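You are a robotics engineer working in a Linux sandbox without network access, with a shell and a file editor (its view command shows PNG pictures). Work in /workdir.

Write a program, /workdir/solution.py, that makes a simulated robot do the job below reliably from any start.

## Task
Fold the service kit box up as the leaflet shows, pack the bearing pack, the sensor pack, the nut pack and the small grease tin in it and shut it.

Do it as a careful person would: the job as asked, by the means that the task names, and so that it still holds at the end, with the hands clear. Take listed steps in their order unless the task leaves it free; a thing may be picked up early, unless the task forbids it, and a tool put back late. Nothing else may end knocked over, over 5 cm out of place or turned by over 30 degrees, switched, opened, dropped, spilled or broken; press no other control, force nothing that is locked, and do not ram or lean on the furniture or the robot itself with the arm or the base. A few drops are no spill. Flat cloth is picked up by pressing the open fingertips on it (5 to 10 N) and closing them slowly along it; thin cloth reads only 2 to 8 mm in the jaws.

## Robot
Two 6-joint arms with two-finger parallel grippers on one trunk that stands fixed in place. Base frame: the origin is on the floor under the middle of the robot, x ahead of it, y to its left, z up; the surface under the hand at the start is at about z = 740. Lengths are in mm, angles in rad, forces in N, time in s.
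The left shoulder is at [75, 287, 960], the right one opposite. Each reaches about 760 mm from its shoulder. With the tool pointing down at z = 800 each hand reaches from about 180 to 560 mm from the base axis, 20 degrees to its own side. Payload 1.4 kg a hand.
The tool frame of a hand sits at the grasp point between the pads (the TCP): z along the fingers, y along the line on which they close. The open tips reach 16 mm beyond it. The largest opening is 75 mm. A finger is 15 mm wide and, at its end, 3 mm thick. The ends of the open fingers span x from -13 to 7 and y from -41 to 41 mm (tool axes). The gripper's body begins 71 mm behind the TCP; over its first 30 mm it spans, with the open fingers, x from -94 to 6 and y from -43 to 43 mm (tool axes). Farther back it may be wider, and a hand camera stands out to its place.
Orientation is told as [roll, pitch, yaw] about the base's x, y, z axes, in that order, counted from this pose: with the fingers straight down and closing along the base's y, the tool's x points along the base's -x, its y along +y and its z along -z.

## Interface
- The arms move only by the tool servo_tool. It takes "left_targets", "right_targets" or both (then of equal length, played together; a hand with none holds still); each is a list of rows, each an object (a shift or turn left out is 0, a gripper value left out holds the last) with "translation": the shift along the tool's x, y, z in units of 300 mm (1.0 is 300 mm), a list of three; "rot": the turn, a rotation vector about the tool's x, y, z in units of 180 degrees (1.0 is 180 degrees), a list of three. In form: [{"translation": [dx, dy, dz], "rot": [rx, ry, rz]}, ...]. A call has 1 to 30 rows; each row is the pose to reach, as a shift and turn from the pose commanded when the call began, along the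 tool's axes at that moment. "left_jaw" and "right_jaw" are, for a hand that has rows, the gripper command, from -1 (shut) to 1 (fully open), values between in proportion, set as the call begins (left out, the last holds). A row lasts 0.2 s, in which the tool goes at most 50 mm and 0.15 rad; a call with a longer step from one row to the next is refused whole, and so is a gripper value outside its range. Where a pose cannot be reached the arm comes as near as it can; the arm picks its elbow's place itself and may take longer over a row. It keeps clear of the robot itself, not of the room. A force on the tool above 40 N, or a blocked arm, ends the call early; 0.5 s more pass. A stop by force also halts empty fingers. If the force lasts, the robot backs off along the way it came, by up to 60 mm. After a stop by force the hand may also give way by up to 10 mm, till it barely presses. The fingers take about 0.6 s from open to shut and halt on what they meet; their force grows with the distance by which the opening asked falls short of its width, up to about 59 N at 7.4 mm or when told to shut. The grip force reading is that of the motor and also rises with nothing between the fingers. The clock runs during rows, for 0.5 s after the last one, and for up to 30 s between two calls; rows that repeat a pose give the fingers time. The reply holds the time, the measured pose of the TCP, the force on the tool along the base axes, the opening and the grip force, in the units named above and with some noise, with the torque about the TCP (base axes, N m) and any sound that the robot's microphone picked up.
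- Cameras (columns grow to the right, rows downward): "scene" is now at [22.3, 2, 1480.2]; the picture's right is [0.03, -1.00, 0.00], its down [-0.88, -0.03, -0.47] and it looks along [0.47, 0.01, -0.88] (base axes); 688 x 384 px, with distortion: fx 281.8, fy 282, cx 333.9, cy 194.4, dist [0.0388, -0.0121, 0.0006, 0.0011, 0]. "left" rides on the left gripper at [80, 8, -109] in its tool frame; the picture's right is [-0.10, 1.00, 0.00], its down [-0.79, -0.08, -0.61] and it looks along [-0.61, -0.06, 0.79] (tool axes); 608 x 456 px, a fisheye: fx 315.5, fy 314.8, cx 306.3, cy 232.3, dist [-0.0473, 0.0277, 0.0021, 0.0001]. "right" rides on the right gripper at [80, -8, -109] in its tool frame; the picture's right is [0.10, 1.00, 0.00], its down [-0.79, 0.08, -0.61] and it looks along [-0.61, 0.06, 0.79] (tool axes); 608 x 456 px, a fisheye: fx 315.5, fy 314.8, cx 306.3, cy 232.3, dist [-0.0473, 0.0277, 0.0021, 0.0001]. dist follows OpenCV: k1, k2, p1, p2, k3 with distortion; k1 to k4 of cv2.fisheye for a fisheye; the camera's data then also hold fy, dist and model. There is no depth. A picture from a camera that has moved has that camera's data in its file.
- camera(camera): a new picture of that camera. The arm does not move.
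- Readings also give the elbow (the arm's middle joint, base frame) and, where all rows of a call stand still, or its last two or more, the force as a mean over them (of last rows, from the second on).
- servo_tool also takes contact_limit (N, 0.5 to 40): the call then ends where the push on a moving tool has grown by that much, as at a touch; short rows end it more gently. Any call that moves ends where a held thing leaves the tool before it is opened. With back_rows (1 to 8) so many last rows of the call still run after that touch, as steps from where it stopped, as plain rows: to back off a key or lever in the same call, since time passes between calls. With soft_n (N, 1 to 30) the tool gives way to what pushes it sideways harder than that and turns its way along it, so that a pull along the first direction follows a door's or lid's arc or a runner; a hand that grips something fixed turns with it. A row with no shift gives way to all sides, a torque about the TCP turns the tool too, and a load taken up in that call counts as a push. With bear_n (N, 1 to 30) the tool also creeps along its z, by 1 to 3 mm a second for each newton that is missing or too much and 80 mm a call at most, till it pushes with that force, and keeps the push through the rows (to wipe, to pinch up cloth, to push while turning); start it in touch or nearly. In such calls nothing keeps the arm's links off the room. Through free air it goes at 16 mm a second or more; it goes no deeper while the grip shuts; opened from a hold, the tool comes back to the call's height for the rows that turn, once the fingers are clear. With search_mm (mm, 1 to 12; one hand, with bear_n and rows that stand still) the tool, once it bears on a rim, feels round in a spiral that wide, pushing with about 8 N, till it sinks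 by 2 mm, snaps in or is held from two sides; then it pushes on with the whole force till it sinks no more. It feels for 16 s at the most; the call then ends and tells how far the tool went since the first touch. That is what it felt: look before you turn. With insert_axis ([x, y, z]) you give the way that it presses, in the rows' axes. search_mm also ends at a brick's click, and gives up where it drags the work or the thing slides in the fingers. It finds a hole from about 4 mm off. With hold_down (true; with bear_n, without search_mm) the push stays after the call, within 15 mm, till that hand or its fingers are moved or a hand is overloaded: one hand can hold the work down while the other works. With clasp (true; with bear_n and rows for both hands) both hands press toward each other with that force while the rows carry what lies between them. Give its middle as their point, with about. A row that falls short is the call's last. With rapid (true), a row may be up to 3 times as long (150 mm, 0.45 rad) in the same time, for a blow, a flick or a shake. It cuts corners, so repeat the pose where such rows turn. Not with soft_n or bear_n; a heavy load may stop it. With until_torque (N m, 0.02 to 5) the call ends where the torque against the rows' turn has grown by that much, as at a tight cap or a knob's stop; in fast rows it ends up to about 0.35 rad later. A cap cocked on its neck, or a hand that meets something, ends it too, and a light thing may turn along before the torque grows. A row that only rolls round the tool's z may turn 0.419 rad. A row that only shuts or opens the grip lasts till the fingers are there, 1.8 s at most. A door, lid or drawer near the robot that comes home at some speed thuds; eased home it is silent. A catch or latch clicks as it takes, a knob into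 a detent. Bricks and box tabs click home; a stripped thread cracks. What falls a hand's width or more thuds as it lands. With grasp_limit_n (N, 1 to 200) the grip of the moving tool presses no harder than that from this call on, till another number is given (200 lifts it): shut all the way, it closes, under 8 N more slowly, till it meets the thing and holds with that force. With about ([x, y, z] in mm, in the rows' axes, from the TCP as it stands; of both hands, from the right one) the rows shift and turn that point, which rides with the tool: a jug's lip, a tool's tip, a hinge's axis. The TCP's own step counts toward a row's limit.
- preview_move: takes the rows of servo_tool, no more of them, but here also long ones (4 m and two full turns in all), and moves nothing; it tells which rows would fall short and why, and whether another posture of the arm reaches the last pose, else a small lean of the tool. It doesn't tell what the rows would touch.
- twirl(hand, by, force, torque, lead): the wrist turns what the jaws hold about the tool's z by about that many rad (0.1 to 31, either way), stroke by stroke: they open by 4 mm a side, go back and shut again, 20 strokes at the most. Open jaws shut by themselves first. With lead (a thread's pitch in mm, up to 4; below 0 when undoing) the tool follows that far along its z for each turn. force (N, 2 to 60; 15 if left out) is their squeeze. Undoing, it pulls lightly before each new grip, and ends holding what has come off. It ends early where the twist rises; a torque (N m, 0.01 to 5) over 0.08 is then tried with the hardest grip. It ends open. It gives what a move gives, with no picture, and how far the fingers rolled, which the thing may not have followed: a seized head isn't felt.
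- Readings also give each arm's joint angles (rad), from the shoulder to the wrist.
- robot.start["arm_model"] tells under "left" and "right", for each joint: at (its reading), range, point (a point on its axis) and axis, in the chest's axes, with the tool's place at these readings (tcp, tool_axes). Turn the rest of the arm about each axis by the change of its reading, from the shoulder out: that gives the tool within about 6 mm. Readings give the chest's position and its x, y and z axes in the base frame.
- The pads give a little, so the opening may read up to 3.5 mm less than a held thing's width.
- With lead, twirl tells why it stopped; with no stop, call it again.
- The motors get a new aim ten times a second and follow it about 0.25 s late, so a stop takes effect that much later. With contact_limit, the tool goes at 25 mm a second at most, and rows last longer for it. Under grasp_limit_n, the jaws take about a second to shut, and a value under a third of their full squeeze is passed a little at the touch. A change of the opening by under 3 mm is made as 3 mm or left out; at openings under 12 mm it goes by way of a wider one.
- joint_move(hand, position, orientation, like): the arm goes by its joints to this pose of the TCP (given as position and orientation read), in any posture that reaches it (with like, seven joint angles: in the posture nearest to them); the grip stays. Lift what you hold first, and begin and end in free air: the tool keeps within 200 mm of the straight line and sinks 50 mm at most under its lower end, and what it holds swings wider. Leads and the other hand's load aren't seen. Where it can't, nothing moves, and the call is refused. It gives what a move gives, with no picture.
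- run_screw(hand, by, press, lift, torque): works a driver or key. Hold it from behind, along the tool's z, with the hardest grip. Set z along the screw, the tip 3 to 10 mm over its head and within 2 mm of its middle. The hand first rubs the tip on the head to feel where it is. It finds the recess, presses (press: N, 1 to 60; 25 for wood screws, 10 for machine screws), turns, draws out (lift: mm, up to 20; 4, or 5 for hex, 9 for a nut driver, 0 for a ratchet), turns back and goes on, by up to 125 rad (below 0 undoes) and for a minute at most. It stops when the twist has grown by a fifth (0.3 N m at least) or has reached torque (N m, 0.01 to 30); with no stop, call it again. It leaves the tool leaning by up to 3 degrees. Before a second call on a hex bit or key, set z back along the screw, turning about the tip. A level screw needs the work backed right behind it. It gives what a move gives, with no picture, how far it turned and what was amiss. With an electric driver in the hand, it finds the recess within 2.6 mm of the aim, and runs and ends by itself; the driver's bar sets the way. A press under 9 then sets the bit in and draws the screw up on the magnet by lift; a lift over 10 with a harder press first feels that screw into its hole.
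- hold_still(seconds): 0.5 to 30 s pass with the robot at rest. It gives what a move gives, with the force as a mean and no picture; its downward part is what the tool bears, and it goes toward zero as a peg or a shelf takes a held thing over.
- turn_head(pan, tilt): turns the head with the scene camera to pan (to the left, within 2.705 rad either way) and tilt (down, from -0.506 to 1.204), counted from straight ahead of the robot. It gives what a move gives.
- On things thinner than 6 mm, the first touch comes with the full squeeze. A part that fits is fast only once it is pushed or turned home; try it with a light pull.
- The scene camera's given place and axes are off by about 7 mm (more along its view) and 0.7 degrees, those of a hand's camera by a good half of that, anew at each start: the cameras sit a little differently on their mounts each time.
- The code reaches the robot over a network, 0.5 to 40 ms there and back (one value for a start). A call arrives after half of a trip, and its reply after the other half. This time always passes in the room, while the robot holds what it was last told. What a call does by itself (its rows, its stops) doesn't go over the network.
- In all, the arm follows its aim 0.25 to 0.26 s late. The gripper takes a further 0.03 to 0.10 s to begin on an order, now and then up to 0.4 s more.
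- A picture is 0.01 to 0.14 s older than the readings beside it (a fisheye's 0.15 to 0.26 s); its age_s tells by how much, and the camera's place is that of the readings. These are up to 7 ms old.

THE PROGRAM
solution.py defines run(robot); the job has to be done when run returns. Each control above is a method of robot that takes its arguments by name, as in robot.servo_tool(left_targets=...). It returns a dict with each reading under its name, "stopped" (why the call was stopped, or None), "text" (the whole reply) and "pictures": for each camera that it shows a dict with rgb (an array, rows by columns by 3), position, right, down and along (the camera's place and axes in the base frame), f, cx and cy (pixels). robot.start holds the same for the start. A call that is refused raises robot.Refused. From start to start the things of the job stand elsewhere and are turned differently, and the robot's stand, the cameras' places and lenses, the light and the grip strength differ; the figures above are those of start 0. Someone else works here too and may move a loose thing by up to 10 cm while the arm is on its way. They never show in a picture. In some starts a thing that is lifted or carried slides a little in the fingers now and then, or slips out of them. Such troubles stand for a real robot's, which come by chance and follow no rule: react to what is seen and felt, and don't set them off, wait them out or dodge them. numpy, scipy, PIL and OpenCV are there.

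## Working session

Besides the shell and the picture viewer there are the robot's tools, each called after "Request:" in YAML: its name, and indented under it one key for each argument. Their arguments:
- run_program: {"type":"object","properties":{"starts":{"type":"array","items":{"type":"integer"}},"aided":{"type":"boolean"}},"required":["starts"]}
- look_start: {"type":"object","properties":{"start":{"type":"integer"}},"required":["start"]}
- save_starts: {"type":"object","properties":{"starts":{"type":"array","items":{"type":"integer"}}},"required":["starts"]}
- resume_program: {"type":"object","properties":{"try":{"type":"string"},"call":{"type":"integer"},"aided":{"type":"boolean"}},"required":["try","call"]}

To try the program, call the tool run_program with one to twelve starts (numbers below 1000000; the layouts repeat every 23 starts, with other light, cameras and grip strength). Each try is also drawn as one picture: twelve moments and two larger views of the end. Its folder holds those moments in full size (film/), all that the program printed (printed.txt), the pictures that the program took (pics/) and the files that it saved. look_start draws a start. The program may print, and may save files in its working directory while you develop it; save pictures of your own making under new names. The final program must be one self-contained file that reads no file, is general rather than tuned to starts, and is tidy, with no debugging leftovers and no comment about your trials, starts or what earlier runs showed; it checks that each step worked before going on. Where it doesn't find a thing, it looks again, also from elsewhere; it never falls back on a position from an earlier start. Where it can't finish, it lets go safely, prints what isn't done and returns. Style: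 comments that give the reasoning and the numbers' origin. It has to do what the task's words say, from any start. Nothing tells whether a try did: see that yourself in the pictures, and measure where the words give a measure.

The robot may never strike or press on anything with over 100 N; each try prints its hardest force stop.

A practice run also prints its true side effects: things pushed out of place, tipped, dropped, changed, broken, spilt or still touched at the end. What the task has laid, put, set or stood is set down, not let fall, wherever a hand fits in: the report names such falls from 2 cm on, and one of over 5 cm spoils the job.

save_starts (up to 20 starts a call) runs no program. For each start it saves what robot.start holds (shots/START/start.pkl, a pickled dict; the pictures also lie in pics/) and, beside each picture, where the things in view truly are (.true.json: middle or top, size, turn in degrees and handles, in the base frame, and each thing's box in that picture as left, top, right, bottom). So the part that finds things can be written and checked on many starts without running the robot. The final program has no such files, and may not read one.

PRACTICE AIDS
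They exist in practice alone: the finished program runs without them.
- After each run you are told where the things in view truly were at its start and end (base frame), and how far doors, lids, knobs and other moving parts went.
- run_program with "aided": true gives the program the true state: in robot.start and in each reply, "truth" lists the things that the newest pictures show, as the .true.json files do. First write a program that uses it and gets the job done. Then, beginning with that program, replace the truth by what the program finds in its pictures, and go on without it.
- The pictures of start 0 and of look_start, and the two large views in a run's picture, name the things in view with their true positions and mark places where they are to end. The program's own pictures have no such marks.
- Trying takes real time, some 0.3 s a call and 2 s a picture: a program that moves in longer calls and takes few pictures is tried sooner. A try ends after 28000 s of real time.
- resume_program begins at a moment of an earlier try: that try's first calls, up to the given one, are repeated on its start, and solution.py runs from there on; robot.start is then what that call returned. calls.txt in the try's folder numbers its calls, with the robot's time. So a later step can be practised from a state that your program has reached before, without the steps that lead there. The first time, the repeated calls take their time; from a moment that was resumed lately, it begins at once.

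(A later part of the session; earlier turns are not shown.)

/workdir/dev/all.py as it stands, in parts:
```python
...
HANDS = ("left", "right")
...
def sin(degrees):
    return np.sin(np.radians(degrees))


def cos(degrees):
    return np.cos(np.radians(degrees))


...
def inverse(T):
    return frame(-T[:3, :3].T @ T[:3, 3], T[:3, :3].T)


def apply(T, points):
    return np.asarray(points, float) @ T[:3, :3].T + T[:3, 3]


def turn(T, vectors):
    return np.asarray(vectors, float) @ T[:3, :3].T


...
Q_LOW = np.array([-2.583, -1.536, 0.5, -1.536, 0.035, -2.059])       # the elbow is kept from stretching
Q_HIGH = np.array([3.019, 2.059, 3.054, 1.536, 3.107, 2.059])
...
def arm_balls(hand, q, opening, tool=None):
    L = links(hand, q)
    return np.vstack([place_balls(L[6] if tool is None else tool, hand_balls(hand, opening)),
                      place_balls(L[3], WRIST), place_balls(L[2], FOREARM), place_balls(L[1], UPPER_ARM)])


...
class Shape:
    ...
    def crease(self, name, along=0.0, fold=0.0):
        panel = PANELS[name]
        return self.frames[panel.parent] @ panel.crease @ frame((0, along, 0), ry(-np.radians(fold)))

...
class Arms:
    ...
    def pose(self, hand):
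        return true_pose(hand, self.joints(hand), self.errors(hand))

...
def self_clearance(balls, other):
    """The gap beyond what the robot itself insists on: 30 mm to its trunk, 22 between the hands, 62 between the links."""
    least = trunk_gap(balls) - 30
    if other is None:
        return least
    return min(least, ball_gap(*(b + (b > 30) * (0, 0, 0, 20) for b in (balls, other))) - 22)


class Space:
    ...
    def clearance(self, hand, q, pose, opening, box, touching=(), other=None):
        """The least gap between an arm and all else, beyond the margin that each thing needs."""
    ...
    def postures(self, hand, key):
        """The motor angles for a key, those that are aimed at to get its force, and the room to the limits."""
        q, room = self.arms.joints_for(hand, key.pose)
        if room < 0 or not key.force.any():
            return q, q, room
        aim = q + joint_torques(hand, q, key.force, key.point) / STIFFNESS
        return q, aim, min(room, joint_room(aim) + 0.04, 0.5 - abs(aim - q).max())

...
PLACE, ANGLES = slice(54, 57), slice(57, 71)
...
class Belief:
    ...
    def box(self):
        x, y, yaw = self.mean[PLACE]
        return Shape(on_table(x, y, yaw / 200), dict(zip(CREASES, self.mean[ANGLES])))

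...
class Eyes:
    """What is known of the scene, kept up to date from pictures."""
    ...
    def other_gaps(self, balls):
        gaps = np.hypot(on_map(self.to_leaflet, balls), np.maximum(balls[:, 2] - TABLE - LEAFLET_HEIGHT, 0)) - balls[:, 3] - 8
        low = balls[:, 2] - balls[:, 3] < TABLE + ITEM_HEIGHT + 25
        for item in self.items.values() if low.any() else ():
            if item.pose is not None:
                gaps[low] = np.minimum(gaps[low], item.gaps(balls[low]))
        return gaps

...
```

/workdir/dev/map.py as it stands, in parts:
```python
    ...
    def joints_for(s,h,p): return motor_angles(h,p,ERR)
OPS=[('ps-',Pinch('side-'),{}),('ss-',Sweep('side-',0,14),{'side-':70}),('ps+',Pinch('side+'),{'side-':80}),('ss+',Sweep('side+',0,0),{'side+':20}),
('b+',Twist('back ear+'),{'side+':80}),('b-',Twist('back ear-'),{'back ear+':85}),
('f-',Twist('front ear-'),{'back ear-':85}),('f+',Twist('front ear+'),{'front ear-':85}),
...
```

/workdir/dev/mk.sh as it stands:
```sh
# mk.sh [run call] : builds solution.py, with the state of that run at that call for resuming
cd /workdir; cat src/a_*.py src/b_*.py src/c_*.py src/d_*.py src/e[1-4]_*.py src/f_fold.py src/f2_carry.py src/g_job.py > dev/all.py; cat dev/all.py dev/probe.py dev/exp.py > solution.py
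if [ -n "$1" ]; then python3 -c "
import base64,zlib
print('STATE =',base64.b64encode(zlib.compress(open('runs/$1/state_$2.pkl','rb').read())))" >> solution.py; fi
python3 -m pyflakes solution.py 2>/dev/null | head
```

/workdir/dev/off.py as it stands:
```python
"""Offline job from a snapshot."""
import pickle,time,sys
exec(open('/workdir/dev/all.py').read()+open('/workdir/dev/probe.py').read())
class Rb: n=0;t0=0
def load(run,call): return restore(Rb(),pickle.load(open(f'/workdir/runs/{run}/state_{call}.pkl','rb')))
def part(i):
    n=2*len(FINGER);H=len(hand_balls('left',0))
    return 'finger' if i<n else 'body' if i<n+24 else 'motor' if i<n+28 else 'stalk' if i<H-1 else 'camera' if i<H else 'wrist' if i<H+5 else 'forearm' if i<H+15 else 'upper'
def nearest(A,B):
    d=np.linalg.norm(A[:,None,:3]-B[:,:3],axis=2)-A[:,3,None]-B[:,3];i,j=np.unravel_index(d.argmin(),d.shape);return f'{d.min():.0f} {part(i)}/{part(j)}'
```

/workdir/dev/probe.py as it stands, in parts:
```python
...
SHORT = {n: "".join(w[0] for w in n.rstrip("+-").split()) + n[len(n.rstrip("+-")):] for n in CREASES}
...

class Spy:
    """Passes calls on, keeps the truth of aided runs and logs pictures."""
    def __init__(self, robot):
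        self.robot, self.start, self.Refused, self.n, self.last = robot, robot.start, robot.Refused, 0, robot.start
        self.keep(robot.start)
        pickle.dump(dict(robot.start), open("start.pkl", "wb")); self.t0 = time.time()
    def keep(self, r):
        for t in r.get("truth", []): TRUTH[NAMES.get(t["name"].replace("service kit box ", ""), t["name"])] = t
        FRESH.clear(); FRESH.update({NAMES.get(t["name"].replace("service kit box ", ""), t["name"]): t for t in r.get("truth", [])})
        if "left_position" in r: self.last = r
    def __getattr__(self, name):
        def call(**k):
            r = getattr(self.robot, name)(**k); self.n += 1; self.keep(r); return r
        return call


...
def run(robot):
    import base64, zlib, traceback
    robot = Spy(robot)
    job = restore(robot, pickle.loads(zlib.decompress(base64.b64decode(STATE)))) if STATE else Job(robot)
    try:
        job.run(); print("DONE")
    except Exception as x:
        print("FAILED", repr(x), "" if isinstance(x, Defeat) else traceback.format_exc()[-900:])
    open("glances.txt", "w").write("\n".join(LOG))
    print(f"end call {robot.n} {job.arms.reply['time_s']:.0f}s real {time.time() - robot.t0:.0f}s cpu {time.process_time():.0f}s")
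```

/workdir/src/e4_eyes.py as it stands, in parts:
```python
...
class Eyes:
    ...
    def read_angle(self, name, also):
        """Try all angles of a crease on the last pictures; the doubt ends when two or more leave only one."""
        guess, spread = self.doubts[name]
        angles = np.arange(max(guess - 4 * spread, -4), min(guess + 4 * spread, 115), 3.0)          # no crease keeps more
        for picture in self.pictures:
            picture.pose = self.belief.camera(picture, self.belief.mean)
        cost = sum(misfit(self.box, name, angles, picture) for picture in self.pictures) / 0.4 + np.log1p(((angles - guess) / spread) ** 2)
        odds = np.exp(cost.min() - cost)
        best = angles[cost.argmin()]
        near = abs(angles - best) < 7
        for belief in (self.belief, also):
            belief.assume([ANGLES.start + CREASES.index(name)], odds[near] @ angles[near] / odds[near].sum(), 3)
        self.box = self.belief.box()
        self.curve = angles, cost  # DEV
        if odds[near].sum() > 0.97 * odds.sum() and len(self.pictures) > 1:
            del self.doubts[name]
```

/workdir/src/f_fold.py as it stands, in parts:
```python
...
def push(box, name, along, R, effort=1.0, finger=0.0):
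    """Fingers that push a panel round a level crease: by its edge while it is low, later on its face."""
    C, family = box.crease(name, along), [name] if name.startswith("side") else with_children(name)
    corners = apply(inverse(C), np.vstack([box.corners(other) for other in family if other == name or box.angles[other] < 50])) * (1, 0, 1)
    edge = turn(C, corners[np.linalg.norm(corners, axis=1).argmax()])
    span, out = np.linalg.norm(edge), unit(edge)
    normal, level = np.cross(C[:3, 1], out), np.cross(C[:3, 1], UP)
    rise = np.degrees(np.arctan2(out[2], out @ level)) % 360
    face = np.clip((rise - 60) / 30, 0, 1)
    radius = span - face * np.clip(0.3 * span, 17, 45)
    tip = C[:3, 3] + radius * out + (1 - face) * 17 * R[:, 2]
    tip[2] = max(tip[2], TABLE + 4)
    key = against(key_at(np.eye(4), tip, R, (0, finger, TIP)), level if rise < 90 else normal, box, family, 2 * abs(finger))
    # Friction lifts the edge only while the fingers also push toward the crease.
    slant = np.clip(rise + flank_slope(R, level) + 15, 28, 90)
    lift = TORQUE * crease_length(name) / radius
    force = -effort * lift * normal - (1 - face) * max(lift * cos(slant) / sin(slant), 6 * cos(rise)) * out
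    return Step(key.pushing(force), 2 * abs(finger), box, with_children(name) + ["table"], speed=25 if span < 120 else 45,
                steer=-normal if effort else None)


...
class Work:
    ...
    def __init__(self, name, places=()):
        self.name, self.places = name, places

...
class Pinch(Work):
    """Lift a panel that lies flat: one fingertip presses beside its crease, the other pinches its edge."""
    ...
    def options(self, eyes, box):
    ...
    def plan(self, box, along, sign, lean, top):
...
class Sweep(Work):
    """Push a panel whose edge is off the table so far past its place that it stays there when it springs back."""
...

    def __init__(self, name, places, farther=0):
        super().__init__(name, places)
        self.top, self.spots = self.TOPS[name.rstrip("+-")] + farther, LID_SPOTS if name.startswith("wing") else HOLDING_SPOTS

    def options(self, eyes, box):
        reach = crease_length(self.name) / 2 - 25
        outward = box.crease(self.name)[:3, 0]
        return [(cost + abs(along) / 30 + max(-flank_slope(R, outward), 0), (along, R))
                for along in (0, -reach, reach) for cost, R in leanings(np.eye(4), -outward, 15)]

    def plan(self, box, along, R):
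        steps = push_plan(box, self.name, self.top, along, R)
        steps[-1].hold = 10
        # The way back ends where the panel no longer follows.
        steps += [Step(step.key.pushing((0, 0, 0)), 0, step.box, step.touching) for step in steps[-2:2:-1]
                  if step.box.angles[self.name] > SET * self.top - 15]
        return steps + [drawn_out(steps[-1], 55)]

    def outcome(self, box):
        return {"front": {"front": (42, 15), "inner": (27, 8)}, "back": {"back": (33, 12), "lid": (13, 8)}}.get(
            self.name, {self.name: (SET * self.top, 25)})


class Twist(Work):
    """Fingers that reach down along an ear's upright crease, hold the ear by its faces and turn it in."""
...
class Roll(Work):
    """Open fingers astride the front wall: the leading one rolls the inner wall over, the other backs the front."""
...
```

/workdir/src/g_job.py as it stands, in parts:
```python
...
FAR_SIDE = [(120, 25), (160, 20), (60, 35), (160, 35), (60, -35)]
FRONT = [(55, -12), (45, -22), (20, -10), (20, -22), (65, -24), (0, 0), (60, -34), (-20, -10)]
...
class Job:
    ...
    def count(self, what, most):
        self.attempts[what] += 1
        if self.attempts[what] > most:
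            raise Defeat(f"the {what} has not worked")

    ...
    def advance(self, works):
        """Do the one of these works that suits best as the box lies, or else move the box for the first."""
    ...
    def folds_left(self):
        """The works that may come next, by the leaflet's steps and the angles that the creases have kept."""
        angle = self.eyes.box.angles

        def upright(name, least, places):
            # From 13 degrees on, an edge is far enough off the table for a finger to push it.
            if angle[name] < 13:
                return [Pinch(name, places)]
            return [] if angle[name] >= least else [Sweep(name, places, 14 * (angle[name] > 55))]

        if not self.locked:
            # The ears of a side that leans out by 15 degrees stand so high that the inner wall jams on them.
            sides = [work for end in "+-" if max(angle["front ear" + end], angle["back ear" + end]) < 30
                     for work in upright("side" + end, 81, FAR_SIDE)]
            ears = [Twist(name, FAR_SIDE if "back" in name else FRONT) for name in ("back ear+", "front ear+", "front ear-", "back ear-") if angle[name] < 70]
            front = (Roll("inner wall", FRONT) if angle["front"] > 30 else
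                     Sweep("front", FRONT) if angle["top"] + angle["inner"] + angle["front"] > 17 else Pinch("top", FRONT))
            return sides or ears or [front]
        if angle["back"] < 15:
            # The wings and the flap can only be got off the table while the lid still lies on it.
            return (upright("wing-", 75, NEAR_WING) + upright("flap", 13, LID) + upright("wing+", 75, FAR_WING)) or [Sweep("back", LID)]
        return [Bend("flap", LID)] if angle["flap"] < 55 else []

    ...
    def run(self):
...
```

```bash
cd /workdir; cat src/a_geom.py | sed -n 95,278p
```

```text
    """The rotation whose z is given and whose x is as near to the given one as can be."""
    z = unit(z)
    x = unit(np.asarray(x, float) - z * np.dot(x, z))
    return np.stack([x, np.cross(z, x), z], 1)


def raised(T, height):
    return frame((0, 0, height)) @ T


def on_table(x, y, yaw):
    return frame((x, y, TABLE), rz(yaw))


# ---------------------------------------------------------------- the arms
# Link lengths and joint ranges are those of robot.start["arm_model"], without its locked third joint.

DOWN = np.diag([-1.0, 1.0, -1.0])
SIGN = {"left": -1.0, "right": 1.0}
Q_LOW = np.array([-2.583, -1.536, 0.5, -1.536, 0.035, -2.059])       # the elbow is kept from stretching
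Q_HIGH = np.array([3.019, 2.059, 3.054, 1.536, 3.107, 2.059])
TOOL = np.array([[0.0, 0, 1], [0, 1, 0], [-1, 0, 0]])
TIP = 16.0                         # the fingertips reach this far beyond the TCP


def shoulder(hand):
    return np.array([60, -300 * SIGN[hand], 960.0])


def links(hand, q):
    s = SIGN[hand]
    T1 = frame(shoulder(hand), rz(s * q[0]))
    T2 = T1 @ frame((20, 0, 0), ry(q[1]))
    T3 = T2 @ frame((0, 0, 264), ry(q[2] - np.pi / 2))
    T4 = T3 @ frame((245, 0, 60), ry(q[3]))
    T5 = T4 @ frame((73.9, 0, 0), rz(-s * (q[4] - np.pi / 2)))
    T6 = T5 @ frame((0, 0, 0), rx(s * q[5]))
    return T1, T2, T3, T4, T5, T6, T6 @ frame((166.4, 0, -44), TOOL)


def forward(hand, q):
    return links(hand, q)[-1]


def joint_room(q):
    return min((q - Q_LOW).min(), (Q_HIGH - q).min())


def solve(hand, T):
    """Joint angles for a tool pose, and the room left to the nearest limit (below 0: out of reach)."""
    s = SIGN[hand]
    R = T[:3, :3]
    w = T[:3, 3] - 166.4 * R[:, 2] - 44 * R[:, 0] - shoulder(hand)
    pan = np.arctan2(w[1], w[0])
    M = rz(-pan) @ R @ TOOL.T
    swing = np.arcsin(np.clip(M[1, 0], -1, 1))
    pitch = np.arctan2(-M[2, 0], M[0, 0])
    roll = np.arctan2(-M[1, 2], M[1, 1])
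    r, z = np.hypot(w[0], w[1]) - 20 - 73.9 * np.cos(pitch), w[2] + 73.9 * np.sin(pitch)
    forearm, span = np.hypot(245, 60), np.hypot(r, z)
    bend = np.arccos(np.clip((span ** 2 - 264 ** 2 - forearm ** 2) / (2 * 264 * forearm), -1, 1))
    lift = np.arctan2(r, z) - np.arctan2(forearm * np.sin(bend), 264 + forearm * np.cos(bend))
    elbow = bend + np.arctan2(60, 245)
    wrist = (pitch - lift - elbow + 1.5 * np.pi) % (2 * np.pi) - np.pi
    q = np.array([s * pan, lift, elbow, wrist, np.pi / 2 - s * swing, s * roll])
    return q, joint_room(q) - max(span - 264 - forearm, 0) / 100


def joint_axes(hand, L):
    s = SIGN[hand]
    return np.array([s * L[0][:3, 2], L[1][:3, 1], L[2][:3, 1], L[3][:3, 1], -s * L[4][:3, 2], s * L[5][:3, 0]])


def joint_torques(hand, q, force, point):
    """Torques (N m) with which the joints exert this force at a point of the tool."""
    L = links(hand, q)
    arms = apply(L[6], point) - np.array([T[:3, 3] for T in L[:6]])
    return np.cross(joint_axes(hand, L), arms) @ force / 1000


def gravity_torques(hand, q):
    """Rough torques of the arm's own weight; only their pattern matters, their scale is fitted."""
    L = links(hand, q)
    A = joint_axes(hand, L)
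    torques, moment, total = np.zeros(6), np.zeros(3), 0.0
    for j, centre, mass in ((5, (70, 0, 0), 0.9), (4, (0, 0, 0), 0.0), (3, (40, 0, 0), 0.5),
                            (2, (120, 0, 50), 1.0), (1, (0, 0, 130), 1.2)):
        moment = moment + mass * apply(L[j], centre)
        total += mass
        lever = moment - total * L[j][:3, 3]
        torques[j] = 9.81e-3 * (A[j, 1] * lever[0] - A[j, 0] * lever[1])
    return torques


def nudge(x):
    """A small motion: mm, and turns as mm at a lever of 200 mm."""
    return frame(x[:3], rotation(np.asarray(x[3:6]) / 200))


def bending(hand, q, errors):
    """What the joints truly add to the motors' angles: offsets, and sag under the arm's weight."""
    return (errors[:6] + gravity_torques(hand, q) * errors[6:12]) / 100


def misplacement(hand, errors):
    S = frame(shoulder(hand))
    return S @ nudge(errors[12:18]) @ inverse(S)


def true_pose(hand, q, errors):
    """Where the tool is when the motors read q."""
    return misplacement(hand, errors) @ forward(hand, q + bending(hand, q, errors)) @ nudge(errors[18:24])


def motor_angles(hand, pose, errors):
    """Motor angles that truly bring the tool to this pose, and the room to their limits."""
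    bent, room = solve(hand, inverse(misplacement(hand, errors)) @ pose @ inverse(nudge(errors[18:24])))
    if room < -0.1:
        return bent, room
    q = bent - bending(hand, bent - bending(hand, bent, errors), errors)
    return q, min(room + 0.1, joint_room(q))


def read_pose(reply, hand):
    return frame(reply[hand + "_position"], Rotation.from_euler("xyz", reply[hand + "_orientation"]).as_matrix() @ DOWN)


# ---------------------------------------------------------------- the arms' bulk, as balls (x, y, z, radius)

def string(a, b, radius, count):
    return [(*p, radius) for p in np.linspace(a, b, count)]


def finger_balls():
    """One finger with its pad at y = 0: a wedge, measured in the hand cameras' pictures."""
    balls = []
    for z, thick, back in ((14.5, 3, -6), (7, 4, -12), (0, 5.3, -18), (-8, 7, -23), (-16, 9, -29), (-28, 14.5, -37),
                           (-42, 20, -47), (-56, 25, -66)):
        r = thick / 2
        balls += string((6 - r, r, z), (back + r, r, z), r, 3 if z > 5 else 4)
    return np.array(balls)


FINGER = finger_balls()
WRIST = np.array(string((0, -12, 0), (0, 12, 0), 33, 2) + string((20, 0, 30), (74, 0, 58), 31, 3))
FOREARM = np.array(string((0, 0, 0), (50, 0, 55), 42, 3) + string((80, 0, 60), (235, 0, 60), 33, 7))
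UPPER_ARM = np.array(string((0, 0, 40), (0, 0, 240), 42, 6))
_hand_balls = {}


def hand_balls(hand, opening):
    """Fingers first, then the gripper's body, its motor and the camera on its stalk."""
    key = hand, round(opening)
    if key not in _hand_balls:
        finger = FINGER + (0, key[1] / 2, 0, 0)
        half, y = max(50, key[1] / 2 + 28) - 12, -8 * SIGN[hand]
        rest = [b for x in (-82, -57, -31, -5) for b in string((x, -half, -76), (x, half, -76), 12.5, 6)]
        rest += string((-44, 0, -105), (-44, 0, -180), 30, 4)
        rest += string((-10, y, -112), (65, y, -114), 10, 5) + [(88, y, -119, 24)]
        _hand_balls[key] = np.vstack([finger, finger * (1, -1, 1, 1), rest])
    return _hand_balls[key]


def place_balls(T, balls):
    return np.column_stack([apply(T, balls[:, :3]), balls[:, 3]])


def arm_balls(hand, q, opening, tool=None):
    L = links(hand, q)
    return np.vstack([place_balls(L[6] if tool is None else tool, hand_balls(hand, opening)),
                      place_balls(L[3], WRIST), place_balls(L[2], FOREARM), place_balls(L[1], UPPER_ARM)])


def ball_gap(A, B):
    a, b = A[:, :3], B[:, :3]
    squares = (a * a).sum(1)[:, None] + (b * b).sum(1) - 2 * a @ b.T
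    return (np.sqrt(np.maximum(squares, 0)) - A[:, 3, None] - B[:, 3]).min()


def trunk_gap(balls):
    """Gap to the plate that the arms stand on: it ends at x = 168, between z = 873 and 893."""
    balls = balls[:-len(UPPER_ARM)]
    d = np.column_stack([balls[:, 0] - 168, abs(balls[:, 2] - 883) - 10])
    return (np.linalg.norm(np.maximum(d, 0), axis=1) + np.minimum(d.max(1), 0) - balls[:, 3]).min()
```

```bash
cd /workdir; export OMP_NUM_THREADS=1 OPENBLAS_NUM_THREADS=1; cat dev/m2.py; python3 dev/m2.py pt "[(405,20,-10),(405,55,-12),(405,80,-12)]" left,right 4
```

```text
from map import *
np.set_printoptions(precision=2,suppress=True,linewidth=170)
def why(j,hand,steps,other=None):
    s=j.space;worst=(99,);wc=(99,)
    for i,st in enumerate(steps):
        q,aim,room=s.postures(hand,st.key)
        r=[np.minimum(q-Q_LOW,Q_HIGH-q),np.minimum(aim-Q_LOW,Q_HIGH-aim)+.04,.5-abs(aim-q)]
        k=np.unravel_index(np.argmin(r),(3,6))
        if 100*room-4<worst[0]: worst=(100*room-4,i,'qag'[k[0]]+str(k[1]+1))
        if room<0: continue
        c=s.clearance(hand,q,st.key.pose,st.opening,st.box,st.touching,other);ca=self_clearance(arm_balls(hand,aim,st.opening),other);cs=self_clearance(arm_balls(hand,q,st.opening),other)
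        if min(c,ca)<wc[0]: wc=(min(c,ca),i,'aim' if ca<c else 'self' if cs==c else 'box')
    return f'reach {worst[0]:.0f}@{worst[1:]} clear {wc[0]:.0f}@{wc[1:]}'
def state(op,p):
    ang=dict.fromkeys(CREASES,0.)
    for n,w,st in OPS:
        ang.update(st)
        if n==op: return w,Shape(on_table(p[0],p[1],np.radians(p[2])),ang)
if __name__=='__main__':
    j=job()
    for p in eval(sys.argv[2]):
        w,box=state(sys.argv[1],p)
        for hand in sys.argv[3].split(','):
            for c,a in sorted(w.options(j.eyes,box),key=lambda o:o[0])[:int(sys.argv[4])]:
                steps=w.plan(box,*a);o=why(j,hand,steps)
                if w.spots is not None and j.space.ease(hand,steps) is not None:
                    holds,m=w.holds(j.eyes,box,steps,OTHER[hand]);h=j.space.choose(OTHER[hand],holds,partial(w.hold_plan,box),j.space.swept(hand,m))
                    o+=f' hold {h and (h[1][0],round(h[2]))}'
                print(p,hand[0],np.array(a,float),o)
(405, 20, -10) l [ 0.  1.  0. 38.] reach -45@(11, 'q6') clear 99@()
(405, 20, -10) l [ 0. -1.  0. 38.] reach -83@(0, 'q3') clear -11@(8, 'box')
(405, 20, -10) l [-60.   1.   0.  38.] reach -35@(11, 'q6') clear 99@()
(405, 20, -10) l [-60.  -1.   0.  38.] reach -40@(0, 'q3') clear -12@(8, 'box')
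(405, 20, -10) r [ 0.  1.  0. 38.] reach -42@(0, 'q6') clear 99@()
(405, 20, -10) r [ 0. -1.  0. 38.] reach -46@(11, 'q4') clear -7@(7, 'box')
(405, 20, -10) r [-60.   1.   0.  38.] reach -27@(0, 'q6') clear -15@(9, 'box')
(405, 20, -10) r [-60.  -1.   0.  38.] reach -12@(11, 'q4') clear -12@(8, 'box')
(405, 55, -12) l [ 0.  1.  0. 38.] reach -56@(11, 'q6') clear 99@()
(405, 55, -12) l [ 0. -1.  0. 38.] reach -52@(0, 'q3') clear -11@(8, 'box')
(405, 55, -12) l [-60.   1.   0.  38.] reach -48@(11, 'q6') clear 99@()
(405, 55, -12) l [-60.  -1.   0.  38.] reach 22@(8, 'g5') clear -12@(8, 'box')
(405, 55, -12) r [ 0.  1.  0. 38.] reach -28@(0, 'q6') clear -11@(8, 'box')
(405, 55, -12) r [ 0. -1.  0. 38.] reach -71@(11, 'q4') clear -7@(7, 'box')
(405, 55, -12) r [-60.   1.   0.  38.] reach -14@(11, 'q4') clear -15@(9, 'box')
(405, 55, -12) r [-60.  -1.   0.  38.] reach -33@(11, 'q4') clear -7@(7, 'box')
(405, 80, -12) l [ 0.  1.  0. 38.] reach -63@(11, 'q6') clear 99@()
(405, 80, -12) l [ 0. -1.  0. 38.] reach -33@(0, 'q3') clear -11@(8, 'box')
(405, 80, -12) l [-60.   1.   0.  38.] reach -54@(11, 'q6') clear 99@()
(405, 80, -12) l [-60.  -1.   0.  38.] reach 21@(8, 'g5') clear -12@(8, 'box')
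(405, 80, -12) r [ 0.  1.  0. 38.] reach -47@(11, 'q4') clear 99@()
(405, 80, -12) r [ 0. -1.  0. 38.] reach -90@(11, 'q4') clear -7@(7, 'box')
(405, 80, -12) r [-60.   1.   0.  38.] reach -25@(11, 'q4') clear -15@(9, 'box')
(405, 80, -12) r [-60.  -1.   0.  38.] reach -63@(11, 'q4') clear -7@(7, 'box')
```

```bash
cd /workdir; cat > dev/exp.py <<'E'
VERBOSE += [1, 1]
_note = Eyes.note
def note(self, tag, hand=None):
    if hand == "right" or not hand:
        B = inverse(self.box.base);k = self.arms.key[hand];r = self.arms.reply
        print(tag, " ".join(f"{SHORT[n]}={FRESH[n]['now']:.0f}" for n in ("front", "top", "inner") if n in FRESH), apply(B @ self.arms.pose(hand), k.point), apply(B @ k.pose, k.point), turn(B, k.force), turn(B, r[hand + '_contact_force']))
Eyes.note = note
def once(self):
    self.advance(self.folds_left())
Job.run = once
E
sh dev/mk.sh 066_start12 260
```

```text
(no output)
```

Request:
resume_program:
  try: "066_start12"
  call: 260
  aided: true

```text
start 12: the program ran to its end; ended at 790 s after 35 calls; force stops 0; side effects: none; picture: runs/067_start12/film.png
truly, at the start (base frame, mm): service kit box middle [426.0, 207.0, 741.0], turned 10.0 degrees; bearing pack middle [314.0, -142.0, 749.0], turned -99.0 degrees; service kit box inside top [426.0, 208.0, 743.0], turned 10.0 degrees; sensor pack middle [428.0, -252.0, 749.0], turned -5.0 degrees; nut pack middle [494.0, -110.0, 749.0], turned 72.0 degrees; small grease tin middle [303.0, -262.0, 749.0], turned 134.0 degrees; service kit box left front ear middle [329.0, 85.0, 741.0], turned to -0.0 degrees (shut 90.0, open 0.0); service kit box left side middle [311.0, 186.0, 741.0], turned to 0.0 degrees (shut 90.0, open 0.0); service kit box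 front wall middle [444.0, 106.0, 741.0], turned to -0.0 degrees (shut 90.0, open 0.0); service kit box wall top middle [449.0, 77.0, 741.0], turned to -0.0 degrees (shut 90.0, open 0.0); service kit box inner wall middle [454.0, 49.0, 741.0], turned to -0.0 degrees (shut 90.0, open 0.0); service kit box left back ear middle [293.0, 286.0, 741.0], turned to 0.0 degrees (shut 90.0, open 0.0); service kit box back wall middle [408.0, 307.0, 741.0], turned to -0.0 degrees (shut 90.0, open 0.0); service kit box left lid wing middle [285.0, 387.0, 741.0], turned to 0.0 degrees (shut 90.0, open 0.0); service kit box right front ear middle [559.0, 126.0, 741.0], turned to -0.0 degrees (shut 90.0, open 0.0); service kit box right side middle [541.0, 227.0, 741.0], turned to 0.0 degrees (shut 90.0, open 0.0)
truly, at the end (base frame, mm): service kit box middle [396.0, 26.0, 742.0], turned -9.0 degrees; bearing pack middle [373.0, -233.0, 749.0], turned 0.0 degrees; service kit box inside top [396.0, 27.0, 743.0], turned -9.0 degrees; sensor pack middle [428.0, -252.0, 749.0], turned -5.0 degrees; nut pack middle [511.0, -196.0, 749.0], turned 180.0 degrees; small grease tin middle [303.0, -262.0, 749.0], turned 134.0 degrees; service kit box back wall middle [412.0, 126.0, 742.0], turned to -0.0 degrees (shut 90.0, open 0.0); service kit box left back ear middle [343.0, 110.0, 770.0], turned to 86.8 degrees (shut 90.0, open 0.0); service kit box inner wall middle [375.0, -104.0, 796.0], turned to 45.5 degrees (shut 90.0, open 0.0); service kit box lid middle [428.0, 222.0, 741.0], turned to 0.0 degrees (shut 90.0, open 0.0); service kit box right back ear middle [474.0, 89.0, 771.0], turned to 86.7 degrees (shut 90.0, open 0.0); service kit box wall top middle [376.0, -96.0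, 770.0], turned to 1.4 degrees (shut 90.0, open 0.0); service kit box left lid wing middle [323.0, 242.0, 742.0], turned to 0.1 degrees (shut 90.0, open 0.0); service kit box front wall middle [380.0, -72.0, 755.0], turned to 31.2 degrees (shut 90.0, open 0.0); service kit box left front ear middle [320.0, -38.0, 770.0], turned to 87.3 degrees (shut 90.0, open 0.0); service kit box left side middle [303.0, 41.0, 767.0], turned to 84.5 degrees (shut 90.0, open 0.0)
truly, parts that move: service kit box left front ear turns from 90 (shut) to 0 (open) degrees: -0 at the start, -15.8 to 149.6 on the way, 87.3 at the end; service kit box left side turns from 90 (shut) to 0 (open) degrees: 0 at the start, 0 to 143.5 on the way, 84.5 at the end; service kit box front wall turns from 90 (shut) to 0 (open) degrees: -0 at the start, -0.5 to 57.5 on the way, 31.2 at the end; service kit box wall top turns from 90 (shut) to 0 (open) degrees: -0 at the start, -0.2 to 14.7 on the way, 1.4 at the end; service kit box inner wall turns from 90 (shut) to 0 (open) degrees: -0 at the start, -0.6 to 80.7 on the way, 45.5 at the end; service kit box left back ear turns from 90 (shut) to 0 (open) degrees: 0 at the start, -16.1 to 149.7 on the way, 86.8 at the end; service kit box back wall turns from 90 (shut) to 0 (open) degrees: -0 at the start, -1.1 to 5.2 on the way, -0 at the end; service kit box left lid wing turns from 90 (shut) to 0 (open) degrees: 0 at the start, 0 to 0.1 on the way, 0.1 at the end
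-- advance call 260 730s real 0s box [404.8  21.9  -9.5]
== sweep of the front: right 38 [0, [0.1, 0.2, -1.0]] (0, 102) call 260
step 0 f=-0 t=-0 i=19 [  -4.5 -211.1   51.9] [  -3.  -211.8   52.3] [0. 0. 0.] [-0.9 -0.8  0.6]
step 1 f=-0 t=-0 i=19 [  -2.7 -200.8    2.9] [   1.5 -199.7    4. ] [0. 0. 0.] [ 0.6 -1.9  4.8]
step 2 f=-0 t=-0 i=19 [  -0.4 -182.9    4. ] [   1.5 -182.7    4. ] [0. 0. 0.] [-0.9 -0.1  1.1]
step 3 f=-0 t=-0 i=18 [  -0.6 -180.9    4.6] [   1.5 -182.7    4. ] [-0.   5.8 -1. ] [ 0.5 -5.7  1.2]
steer 2.2+0.0 lag -6.0 give 3.7 f=5 t=8 i=34 [  -0.2 -168.6   31.1] [   1.5 -176.4   28.1] [ 0.   5.9 -0.2] [-0.5 -4.   1.6]
steer 2.2-1.1 lag -1.7 give 5.1 f=11 t=11 i=38 [  -0.6 -158.1   50.2] [   1.5 -162.1   51.2] [-0.   4.3 -2.1] [-0.1 -3.1  1.1]
steer 2.2-1.4 lag 5.3 give 6.1 f=14 t=13 i=43 [  -0.6 -146.5   66.8] [   1.5 -142.2   69.9] [-0.   2.7 -2.4] [ 0.4 -3.1  0.8]
steer 2.4-0.8 lag 10.3 give 6.7 f=16 t=14 i=60 [  -0.9 -128.    75.6] [   1.1 -118.2   78.8] [-0.   2.1 -0.8] [-0.5 -4.7  0.8]
steer 2.9+0.3 lag -1.9 give 6.5 f=39 t=12 i=81 [ -0.5 -92.5  78.8] [  0.3 -94.2  77.1] [0.  3.2 0.2] [ 0.4 -2.9  0.9]
steer 3.1+0.1 lag -4.8 give 5.6 f=56 t=11 i=80 [ -0.4 -69.4  78.3] [  0.  -74.7  75.3] [ 0.   3.2 -0.5] [-1.2 -2.5  0.9]
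steer 3.1-0.5 lag -4.7 give 5.6 f=56 t=11 i=80 [ -0.3 -69.5  78.2] [  0.  -74.7  75.3] [ 0.   2.6 -0.4] [-1.5 -1.9  1. ]
steer 3.1-1.1 lag -5.7 give 5.6 f=58 t=10 i=80 [ -0.1 -68.5  78.2] [  0.  -74.7  75.3] [ 0.   2.1 -0.3] [-0.7 -1.6  1.9]
steer 3.1-1.8 lag -5.5 give 5.6 f=58 t=10 i=80 [  0.  -68.7  78.2] [  0.  -74.7  75.3] [ 0.   1.3 -0.2] [-0.5 -1.1  2.4]
step 10 f=41 t=8 i=77 [  0.9 -96.   79.5] [  0.3 -94.2  77.1] [0. 0. 0.] [1.3 0.3 1.4]
step 11 f=40 t=3 i=53 [   0.1 -121.    78.5] [   1.1 -118.2   78.8] [0. 0. 0.] [0.9 0.1 0.5]
step 12 f=31 t=1 i=46 [   0.4 -143.1   69.5] [   1.5 -142.2   69.9] [0. 0. 0.] [ 1.2  1.4 -1.2]
step 13 f=31 t=1 i=46 [  -2.1 -155.6  124. ] [  -3.4 -155.6  123. ] [0. 0. 0.] [-0.7 -0.3 -1.5]
  #3 l 790s 108/113 d[-0.8 -0.2 -0.1] e[10 -3 -1] f=40?(31) i=25?(46)
  #4 r 790s 143/153 d[-0.5  1.  -0.8] e[10 -4 -1] f=38(31) i=25(46)
DONE
end call 295 790s real 54s cpu 4s
```

```bash
cd /workdir; export OMP_NUM_THREADS=1 OPENBLAS_NUM_THREADS=1; python3 - <<'E'
def sub(f,a,b,n=1):
    s=open(f).read(); assert s.count(a)>=1,(f,a); open(f,'w').write(s.replace(a,b) if n==0 else s.replace(a,b,n))
F='src/f_fold.py'
sub(F,'''    def __init__(self, name, places, farther=0):
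        super().__init__(name, places)
        self.top, self.spots = self.TOPS[name.rstrip("+-")] + farther,''','''    def __init__(self, name, places):
        super().__init__(name, places)
        self.top, self.spots = self.TOPS[name.rstrip("+-")],''')
sub(F,'''    force = -effort * lift * normal - (1 - face) * max(lift * cos(slant) / sin(slant), 6 * cos(rise)) * out
''','''    # More than 3 N would buckle the front at its inner wall's crease.
    force = -effort * lift * normal - (1 - face) * max(lift * cos(slant) / sin(slant), (3 if name == "front" else 6) * cos(rise)) * out
''')
sub(F,'"inner": (27, 8)}','"inner": (30, 15)}')
G='src/g_job.py'
sub(G,'Sweep(name, places, 14 * (angle[name] > 55))','Sweep(name, places)')
sub(G,'upright("side" + end, 81, FAR_SIDE)','upright("side" + end, 77, FAR_SIDE)')
sub('src/e4_eyes.py','max(guess - 4 * spread, -4)','max(guess - 4 * spread, -40 if "ear" in name else -4)')
s=open('dev/map.py').read()
s=s.replace("Sweep('side-',0,14),{'side-':70}","Sweep('side-',0),{'side-':20}").replace("Sweep('side+',0,0)","Sweep('side+',0)")
s=s.replace("OPS=[('ps-'","OPS=[('pt0',Pinch('top'),{}),('ps-'").replace("('b+',Twist('back ear+'),{'side+':80})","('pt1',Pinch('top'),{'side+':83,'side-':83}),('b+',Twist('back ear+'),{'inner':22})")
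open('dev/map.py','w').write(s)
E
sh dev/mk.sh; python3 dev/map.py "[(415,151,14),(389,69,-3),(472,182,-32),(486,263,-24),(352,119,-23),(471,299,151),(390,287,15),(504,282,2),(329,133,5),(494,169,6),(555,146,37),(366,372,33),(485,268,32),(494,104,33),(405,120,25),(405,160,20),(405,160,0),(405,120,-12),(405,90,-12),(405,55,-12),(450,120,-22),(450,160,-10),(450,60,-22)]" pt0,ps-,ps+,pt1,pt
```

```text
                  pt0  ps-  ps+  pt1   pt
(415, 151, 14)    l36  l25  l41  l36   -- 2s
(389, 69, -3)     l33   l4  l24  l33   -- 3s
(472, 182, -32)   l39  l15   --  l37   -- 3s
(486, 263, -24)   l39  l16   --  l37   -- 3s
(352, 119, -23)   l30   --  l33  r-1   -- 4s
(471, 299, 151)   l35  l26  l18  l35   -- 2s
(390, 287, 15)    l35  l17  l37  l33   -- 2s
(504, 282, 2)     l33  l12   --  l33   -- 3s
(329, 133, 5)     l35   --  l45  l12   -- 3s
(494, 169, 6)     l19   l9   --   l8   -- 3s
(555, 146, 37)     --  l14   --   --   -- 3s
(366, 372, 33)    l35  l-3  l38  l34   -- 3s
(485, 268, 32)    l13  l18  l14   l2   -- 3s
(494, 104, 33)    r20  l29   l9   r8   -- 3s
(405, 120, 25)    r21  l31  l41  r12   -- 3s
(405, 160, 20)    l37  l28  l44  l37   -- 2s
(405, 160, 0)     l35  l24  l34  l34   -- 3s
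(405, 120, -12)   l35  l13  l28  l25   -- 3s
(405, 90, -12)    l25  r15  l14  l25   -- 3s
(405, 55, -12)    l26  r22  r-3  l26   -- 3s
(450, 120, -22)   l36  l12   --  l34   -- 4s
(450, 160, -10)   l33  l18   --  l33   -- 3s
(450, 60, -22)    l33  r26  r-6  l33   -- 3s
```

```bash
cd /workdir; export OMP_NUM_THREADS=1 OPENBLAS_NUM_THREADS=1; cat > dev/t.py <<'E'
from off import *
def why(j,hand,steps,other=None):
    s=j.space;worst=(99,);wc=(99,)
    for i,st in enumerate(steps):
        q,aim,room=s.postures(hand,st.key)
        r=[np.minimum(q-Q_LOW,Q_HIGH-q),np.minimum(aim-Q_LOW,Q_HIGH-aim)+.04,.5-abs(aim-q)]
        k=np.unravel_index(np.argmin(r),(3,6))
        if 100*room-4<worst[0]: worst=(100*room-4,i,'qag'[k[0]]+str(k[1]+1))
        if room<0: continue
        c=s.clearance(hand,q,st.key.pose,st.opening,st.box,st.touching,other);ca=self_clearance(arm_balls(hand,aim,st.opening),other);cs=self_clearance(arm_balls(hand,q,st.opening),other)
        og=j.eyes.other_gaps(arm_balls(hand,q,st.opening,st.key.pose))
        if min(c,ca)<wc[0]: wc=(min(c,ca),i,'aim' if ca<c else 'self' if cs==c else 'other '+part(og.argmin()) if og.min()-8<=c+0.1 else 'box')
    return f'reach {worst[0]:.0f}@{worst[1:]} clear {wc[0]:.0f}@{wc[1:]}'
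def show(j,w,box=None,hands=HANDS,n=8):
    box=box or j.eyes.box
    for hand in hands:
        for c,a in sorted(w.options(j.eyes,box),key=lambda o:o[0])[:n]:
            print(hand[0],f'{c:.0f}',[round(float(x)) if np.isscalar(x) and not isinstance(x,str) else x if isinstance(x,str) else x[:,2].round(1).tolist() for x in a],why(j,hand,w.plan(box,*a)))
if __name__=='__main__':
    j=load(sys.argv[1],int(sys.argv[2]))
    print(j.eyes.belief.mean[PLACE]*(1,1,.2865),{n:(None if i.pose is None else i.pose[:2,3].round()) for n,i in j.eyes.items.items()})
    show(j,eval(sys.argv[3]),None,sys.argv[4].split(','),int(sys.argv[5]))
E
cp dev/t.py dev/why.py; cd dev; python3 why.py 066_start1 15 'Pinch("side+")' left,right 8; python3 why.py 066_start1 15 'Pinch("side-")' left,right 6
```

```text
[384.7  65.  357. ] {'bearing pack': array([ 415., -262.]), 'sensor pack': array([ 515., -146.]), 'nut pack': array([ 252., -227.]), 'small grease tin': array([ 275., -155.])}
l 0 [0, 1, 0, 38] reach -44@(0, 'q3') clear 17@(6, 'other wrist')
l 0 [0, -1, 0, 38] reach 7@(11, 'q6') clear -33@(0, 'other wrist')
l 1 [-43, 1, 0, 38] reach -66@(0, 'q3') clear 10@(9, 'box')
l 1 [-43, -1, 0, 38] reach -2@(11, 'q6') clear -34@(1, 'other wrist')
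l 1 [43, 1, 0, 38] reach -3@(0, 'q3') clear -34@(0, 'other wrist')
l 1 [43, -1, 0, 38] reach 8@(8, 'g4') clear -31@(0, 'other wrist')
l 8 [0, 1, 0, 33] reach -44@(0, 'q3') clear 11@(6, 'other wrist')
l 8 [0, -1, 0, 33] reach 7@(11, 'q6') clear -33@(0, 'other wrist')
r 0 [0, 1, 0, 38] reach -49@(0, 'q3') clear 99@()
r 0 [0, -1, 0, 38] reach -108@(0, 'q3') clear 28@(11, 'box')
r 1 [-43, 1, 0, 38] reach -28@(11, 'q6') clear 99@()
r 1 [-43, -1, 0, 38] reach -79@(0, 'q3') clear 24@(8, 'box')
r 1 [43, 1, 0, 38] reach -76@(0, 'q3') clear 99@()
r 1 [43, -1, 0, 38] reach -139@(0, 'q3') clear 10@(9, 'box')
r 8 [0, 1, 0, 33] reach -49@(0, 'q3') clear 99@()
r 8 [0, -1, 0, 33] reach -108@(0, 'q3') clear 31@(11, 'box')
[384.7  65.  357. ] {'bearing pack': array([ 415., -262.]), 'sensor pack': array([ 515., -146.]), 'nut pack': array([ 252., -227.]), 'small grease tin': array([ 275., -155.])}
l 0 [0, 1, 0, 38] reach -25@(2, 'q6') clear 28@(11, 'box')
l 0 [0, -1, 0, 38] reach -12@(11, 'q4') clear -3@(0, 'self')
l 1 [-43, 1, 0, 38] reach -7@(2, 'q6') clear 10@(9, 'box')
l 1 [-43, -1, 0, 38] reach -4@(11, 'q4') clear -0@(0, 'self')
l 1 [43, 1, 0, 38] reach -36@(2, 'q6') clear 24@(8, 'box')
l 1 [43, -1, 0, 38] reach -24@(11, 'q4') clear -6@(0, 'self')
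r 0 [0, 1, 0, 38] reach -76@(11, 'q4') clear -6@(0, 'self')
r 0 [0, -1, 0, 38] reach -67@(2, 'q6') clear 99@()
r 1 [-43, 1, 0, 38] reach -106@(11, 'q4') clear -4@(0, 'self')
r 1 [-43, -1, 0, 38] reach -72@(2, 'q6') clear 99@()
r 1 [43, 1, 0, 38] reach -47@(11, 'q4') clear -7@(0, 'self')
r 1 [43, -1, 0, 38] reach -61@(2, 'q6') clear 99@()
```

```bash
cd /workdir; python3 - <<'E'
def sub(f,a,b,n=1):
    s=open(f).read(); assert s.count(a)>=1,(f,a); open(f,'w').write(s.replace(a,b) if n==0 else s.replace(a,b,n))
G='src/g_job.py'
sub(G,'''            # From 13 degrees on, an edge is far enough off the table for a finger to push it.
            if angle[name] < 13:
                return [Pinch(name, places)]
''','''            # At 17 degrees an edge is well enough off the table for a finger to push it; 12 may do.
            if angle[name] < (17 if self.attempts[str(Pinch(name))] < 2 else 12):
                return [Pinch(name, places)]
''')
s=open(G).read()
a=s.index('            ears = [Twist(');b=s.index('        if angle["back"] < 15:')
s=s[:a]+'''            back, front = ([Twist(name, places) for name in (ear + "+", ear + "-") if angle[name] < 70]
                           for ear, places in (("back ear", FAR_SIDE), ("front ear", FRONT)))
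            # The inner wall's edge is got off the table before the front ears stand in the gripper's way.
            edge = [Pinch("top", FRONT)] * (angle["front"] + angle["top"] + angle["inner"] < 15)
            return sides or back + (edge or front) or [Roll("inner wall", FRONT) if angle["front"] > 27 else Sweep("front", FRONT)]
'''+s[b:]
open(G,'w').write(s)
sub(G,'* (angle["front"] + angle["top"] + angle["inner"] < 15)','* int(angle["front"] + angle["top"] + angle["inner"] < 15)')
P='dev/probe.py'
sub(P,'''class Spy:''','''say = print
def print(*a):
    with open("log.txt", "a") as f: say(*a, file=f)


class Spy:''')
sub(P,'job.run(); print("DONE")','job.run(); say("DONE")')
sub(P,'print("FAILED"','say("FAILED"')
sub(P,'    print(f"end call','    say(f"end call')
E
echo "STOP_AT = None" > dev/exp.py; sh dev/mk.sh; grep -n "def folds_left" -A32 src/g_job.py
```

```text
175:    def folds_left(self):
176-        """The works that may come next, by the leaflet's steps and the angles that the creases have kept."""
177-        angle = self.eyes.box.angles
178-
179-        def upright(name, least, places):
180-            # At 17 degrees an edge is well enough off the table for a finger to push it; 12 may do.
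181-            if angle[name] < (17 if self.attempts[str(Pinch(name))] < 2 else 12):
182-                return [Pinch(name, places)]
183-            return [] if angle[name] >= least else [Sweep(name, places)]
184-
185-        if not self.locked:
186-            # The ears of a side that leans out by 15 degrees stand so high that the inner wall jams on them.
187-            sides = [work for end in "+-" if max(angle["front ear" + end], angle["back ear" + end]) < 30
188-                     for work in upright("side" + end, 77, FAR_SIDE)]
189-            back, front = ([Twist(name, places) for name in (ear + "+", ear + "-") if angle[name] < 70]
190-                           for ear, places in (("back ear", FAR_SIDE), ("front ear", FRONT)))
191-            # The inner wall's edge is got off the table before the front ears stand in the gripper's way.
192-            edge = [Pinch("top", FRONT)] * int(angle["front"] + angle["top"] + angle["inner"] < 15)
193-            return sides or back + (edge or front) or [Roll("inner wall", FRONT) if angle["front"] > 27 else Sweep("front", FRONT)]
194-        if angle["back"] < 15:
195-            # The wings and the flap can only be got off the table while the lid still lies on it.
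196-            return (upright("wing-", 75, NEAR_WING) + upright("flap", 13, LID) + upright("wing+", 75, FAR_WING)) or [Sweep("back", LID)]
197-        return [Bend("flap", LID)] if angle["flap"] < 55 else []
198-
199-    def choose_carry(self, item, goals):
200-        """The best hand, grasp and goal for moving an item; None if there are none."""
201-        space, box, best = self.space, self.eyes.box, (-np.inf, None)
202-        pose, item.pose = item.pose, None                  # it is no obstacle to the fingers that take it
203-        for hand in HANDS:
204-            picks = [(space.ease(hand, pick_plan(box, pose, *grasp)), cost, grasp) for cost, grasp in grasps(item)]
205-            for ease, cost, grasp in sorted((pick for pick in picks if pick[0] is not None), key=lambda pick: pick[1] - pick[0])[:8]:
206-                if ease - cost > best[0]:
207-                    put = space.choose(hand, [(extra + cost, (goal,)) for extra, goal in goals], partial(put_plan, box, pose, *grasp), None, best[0])
```

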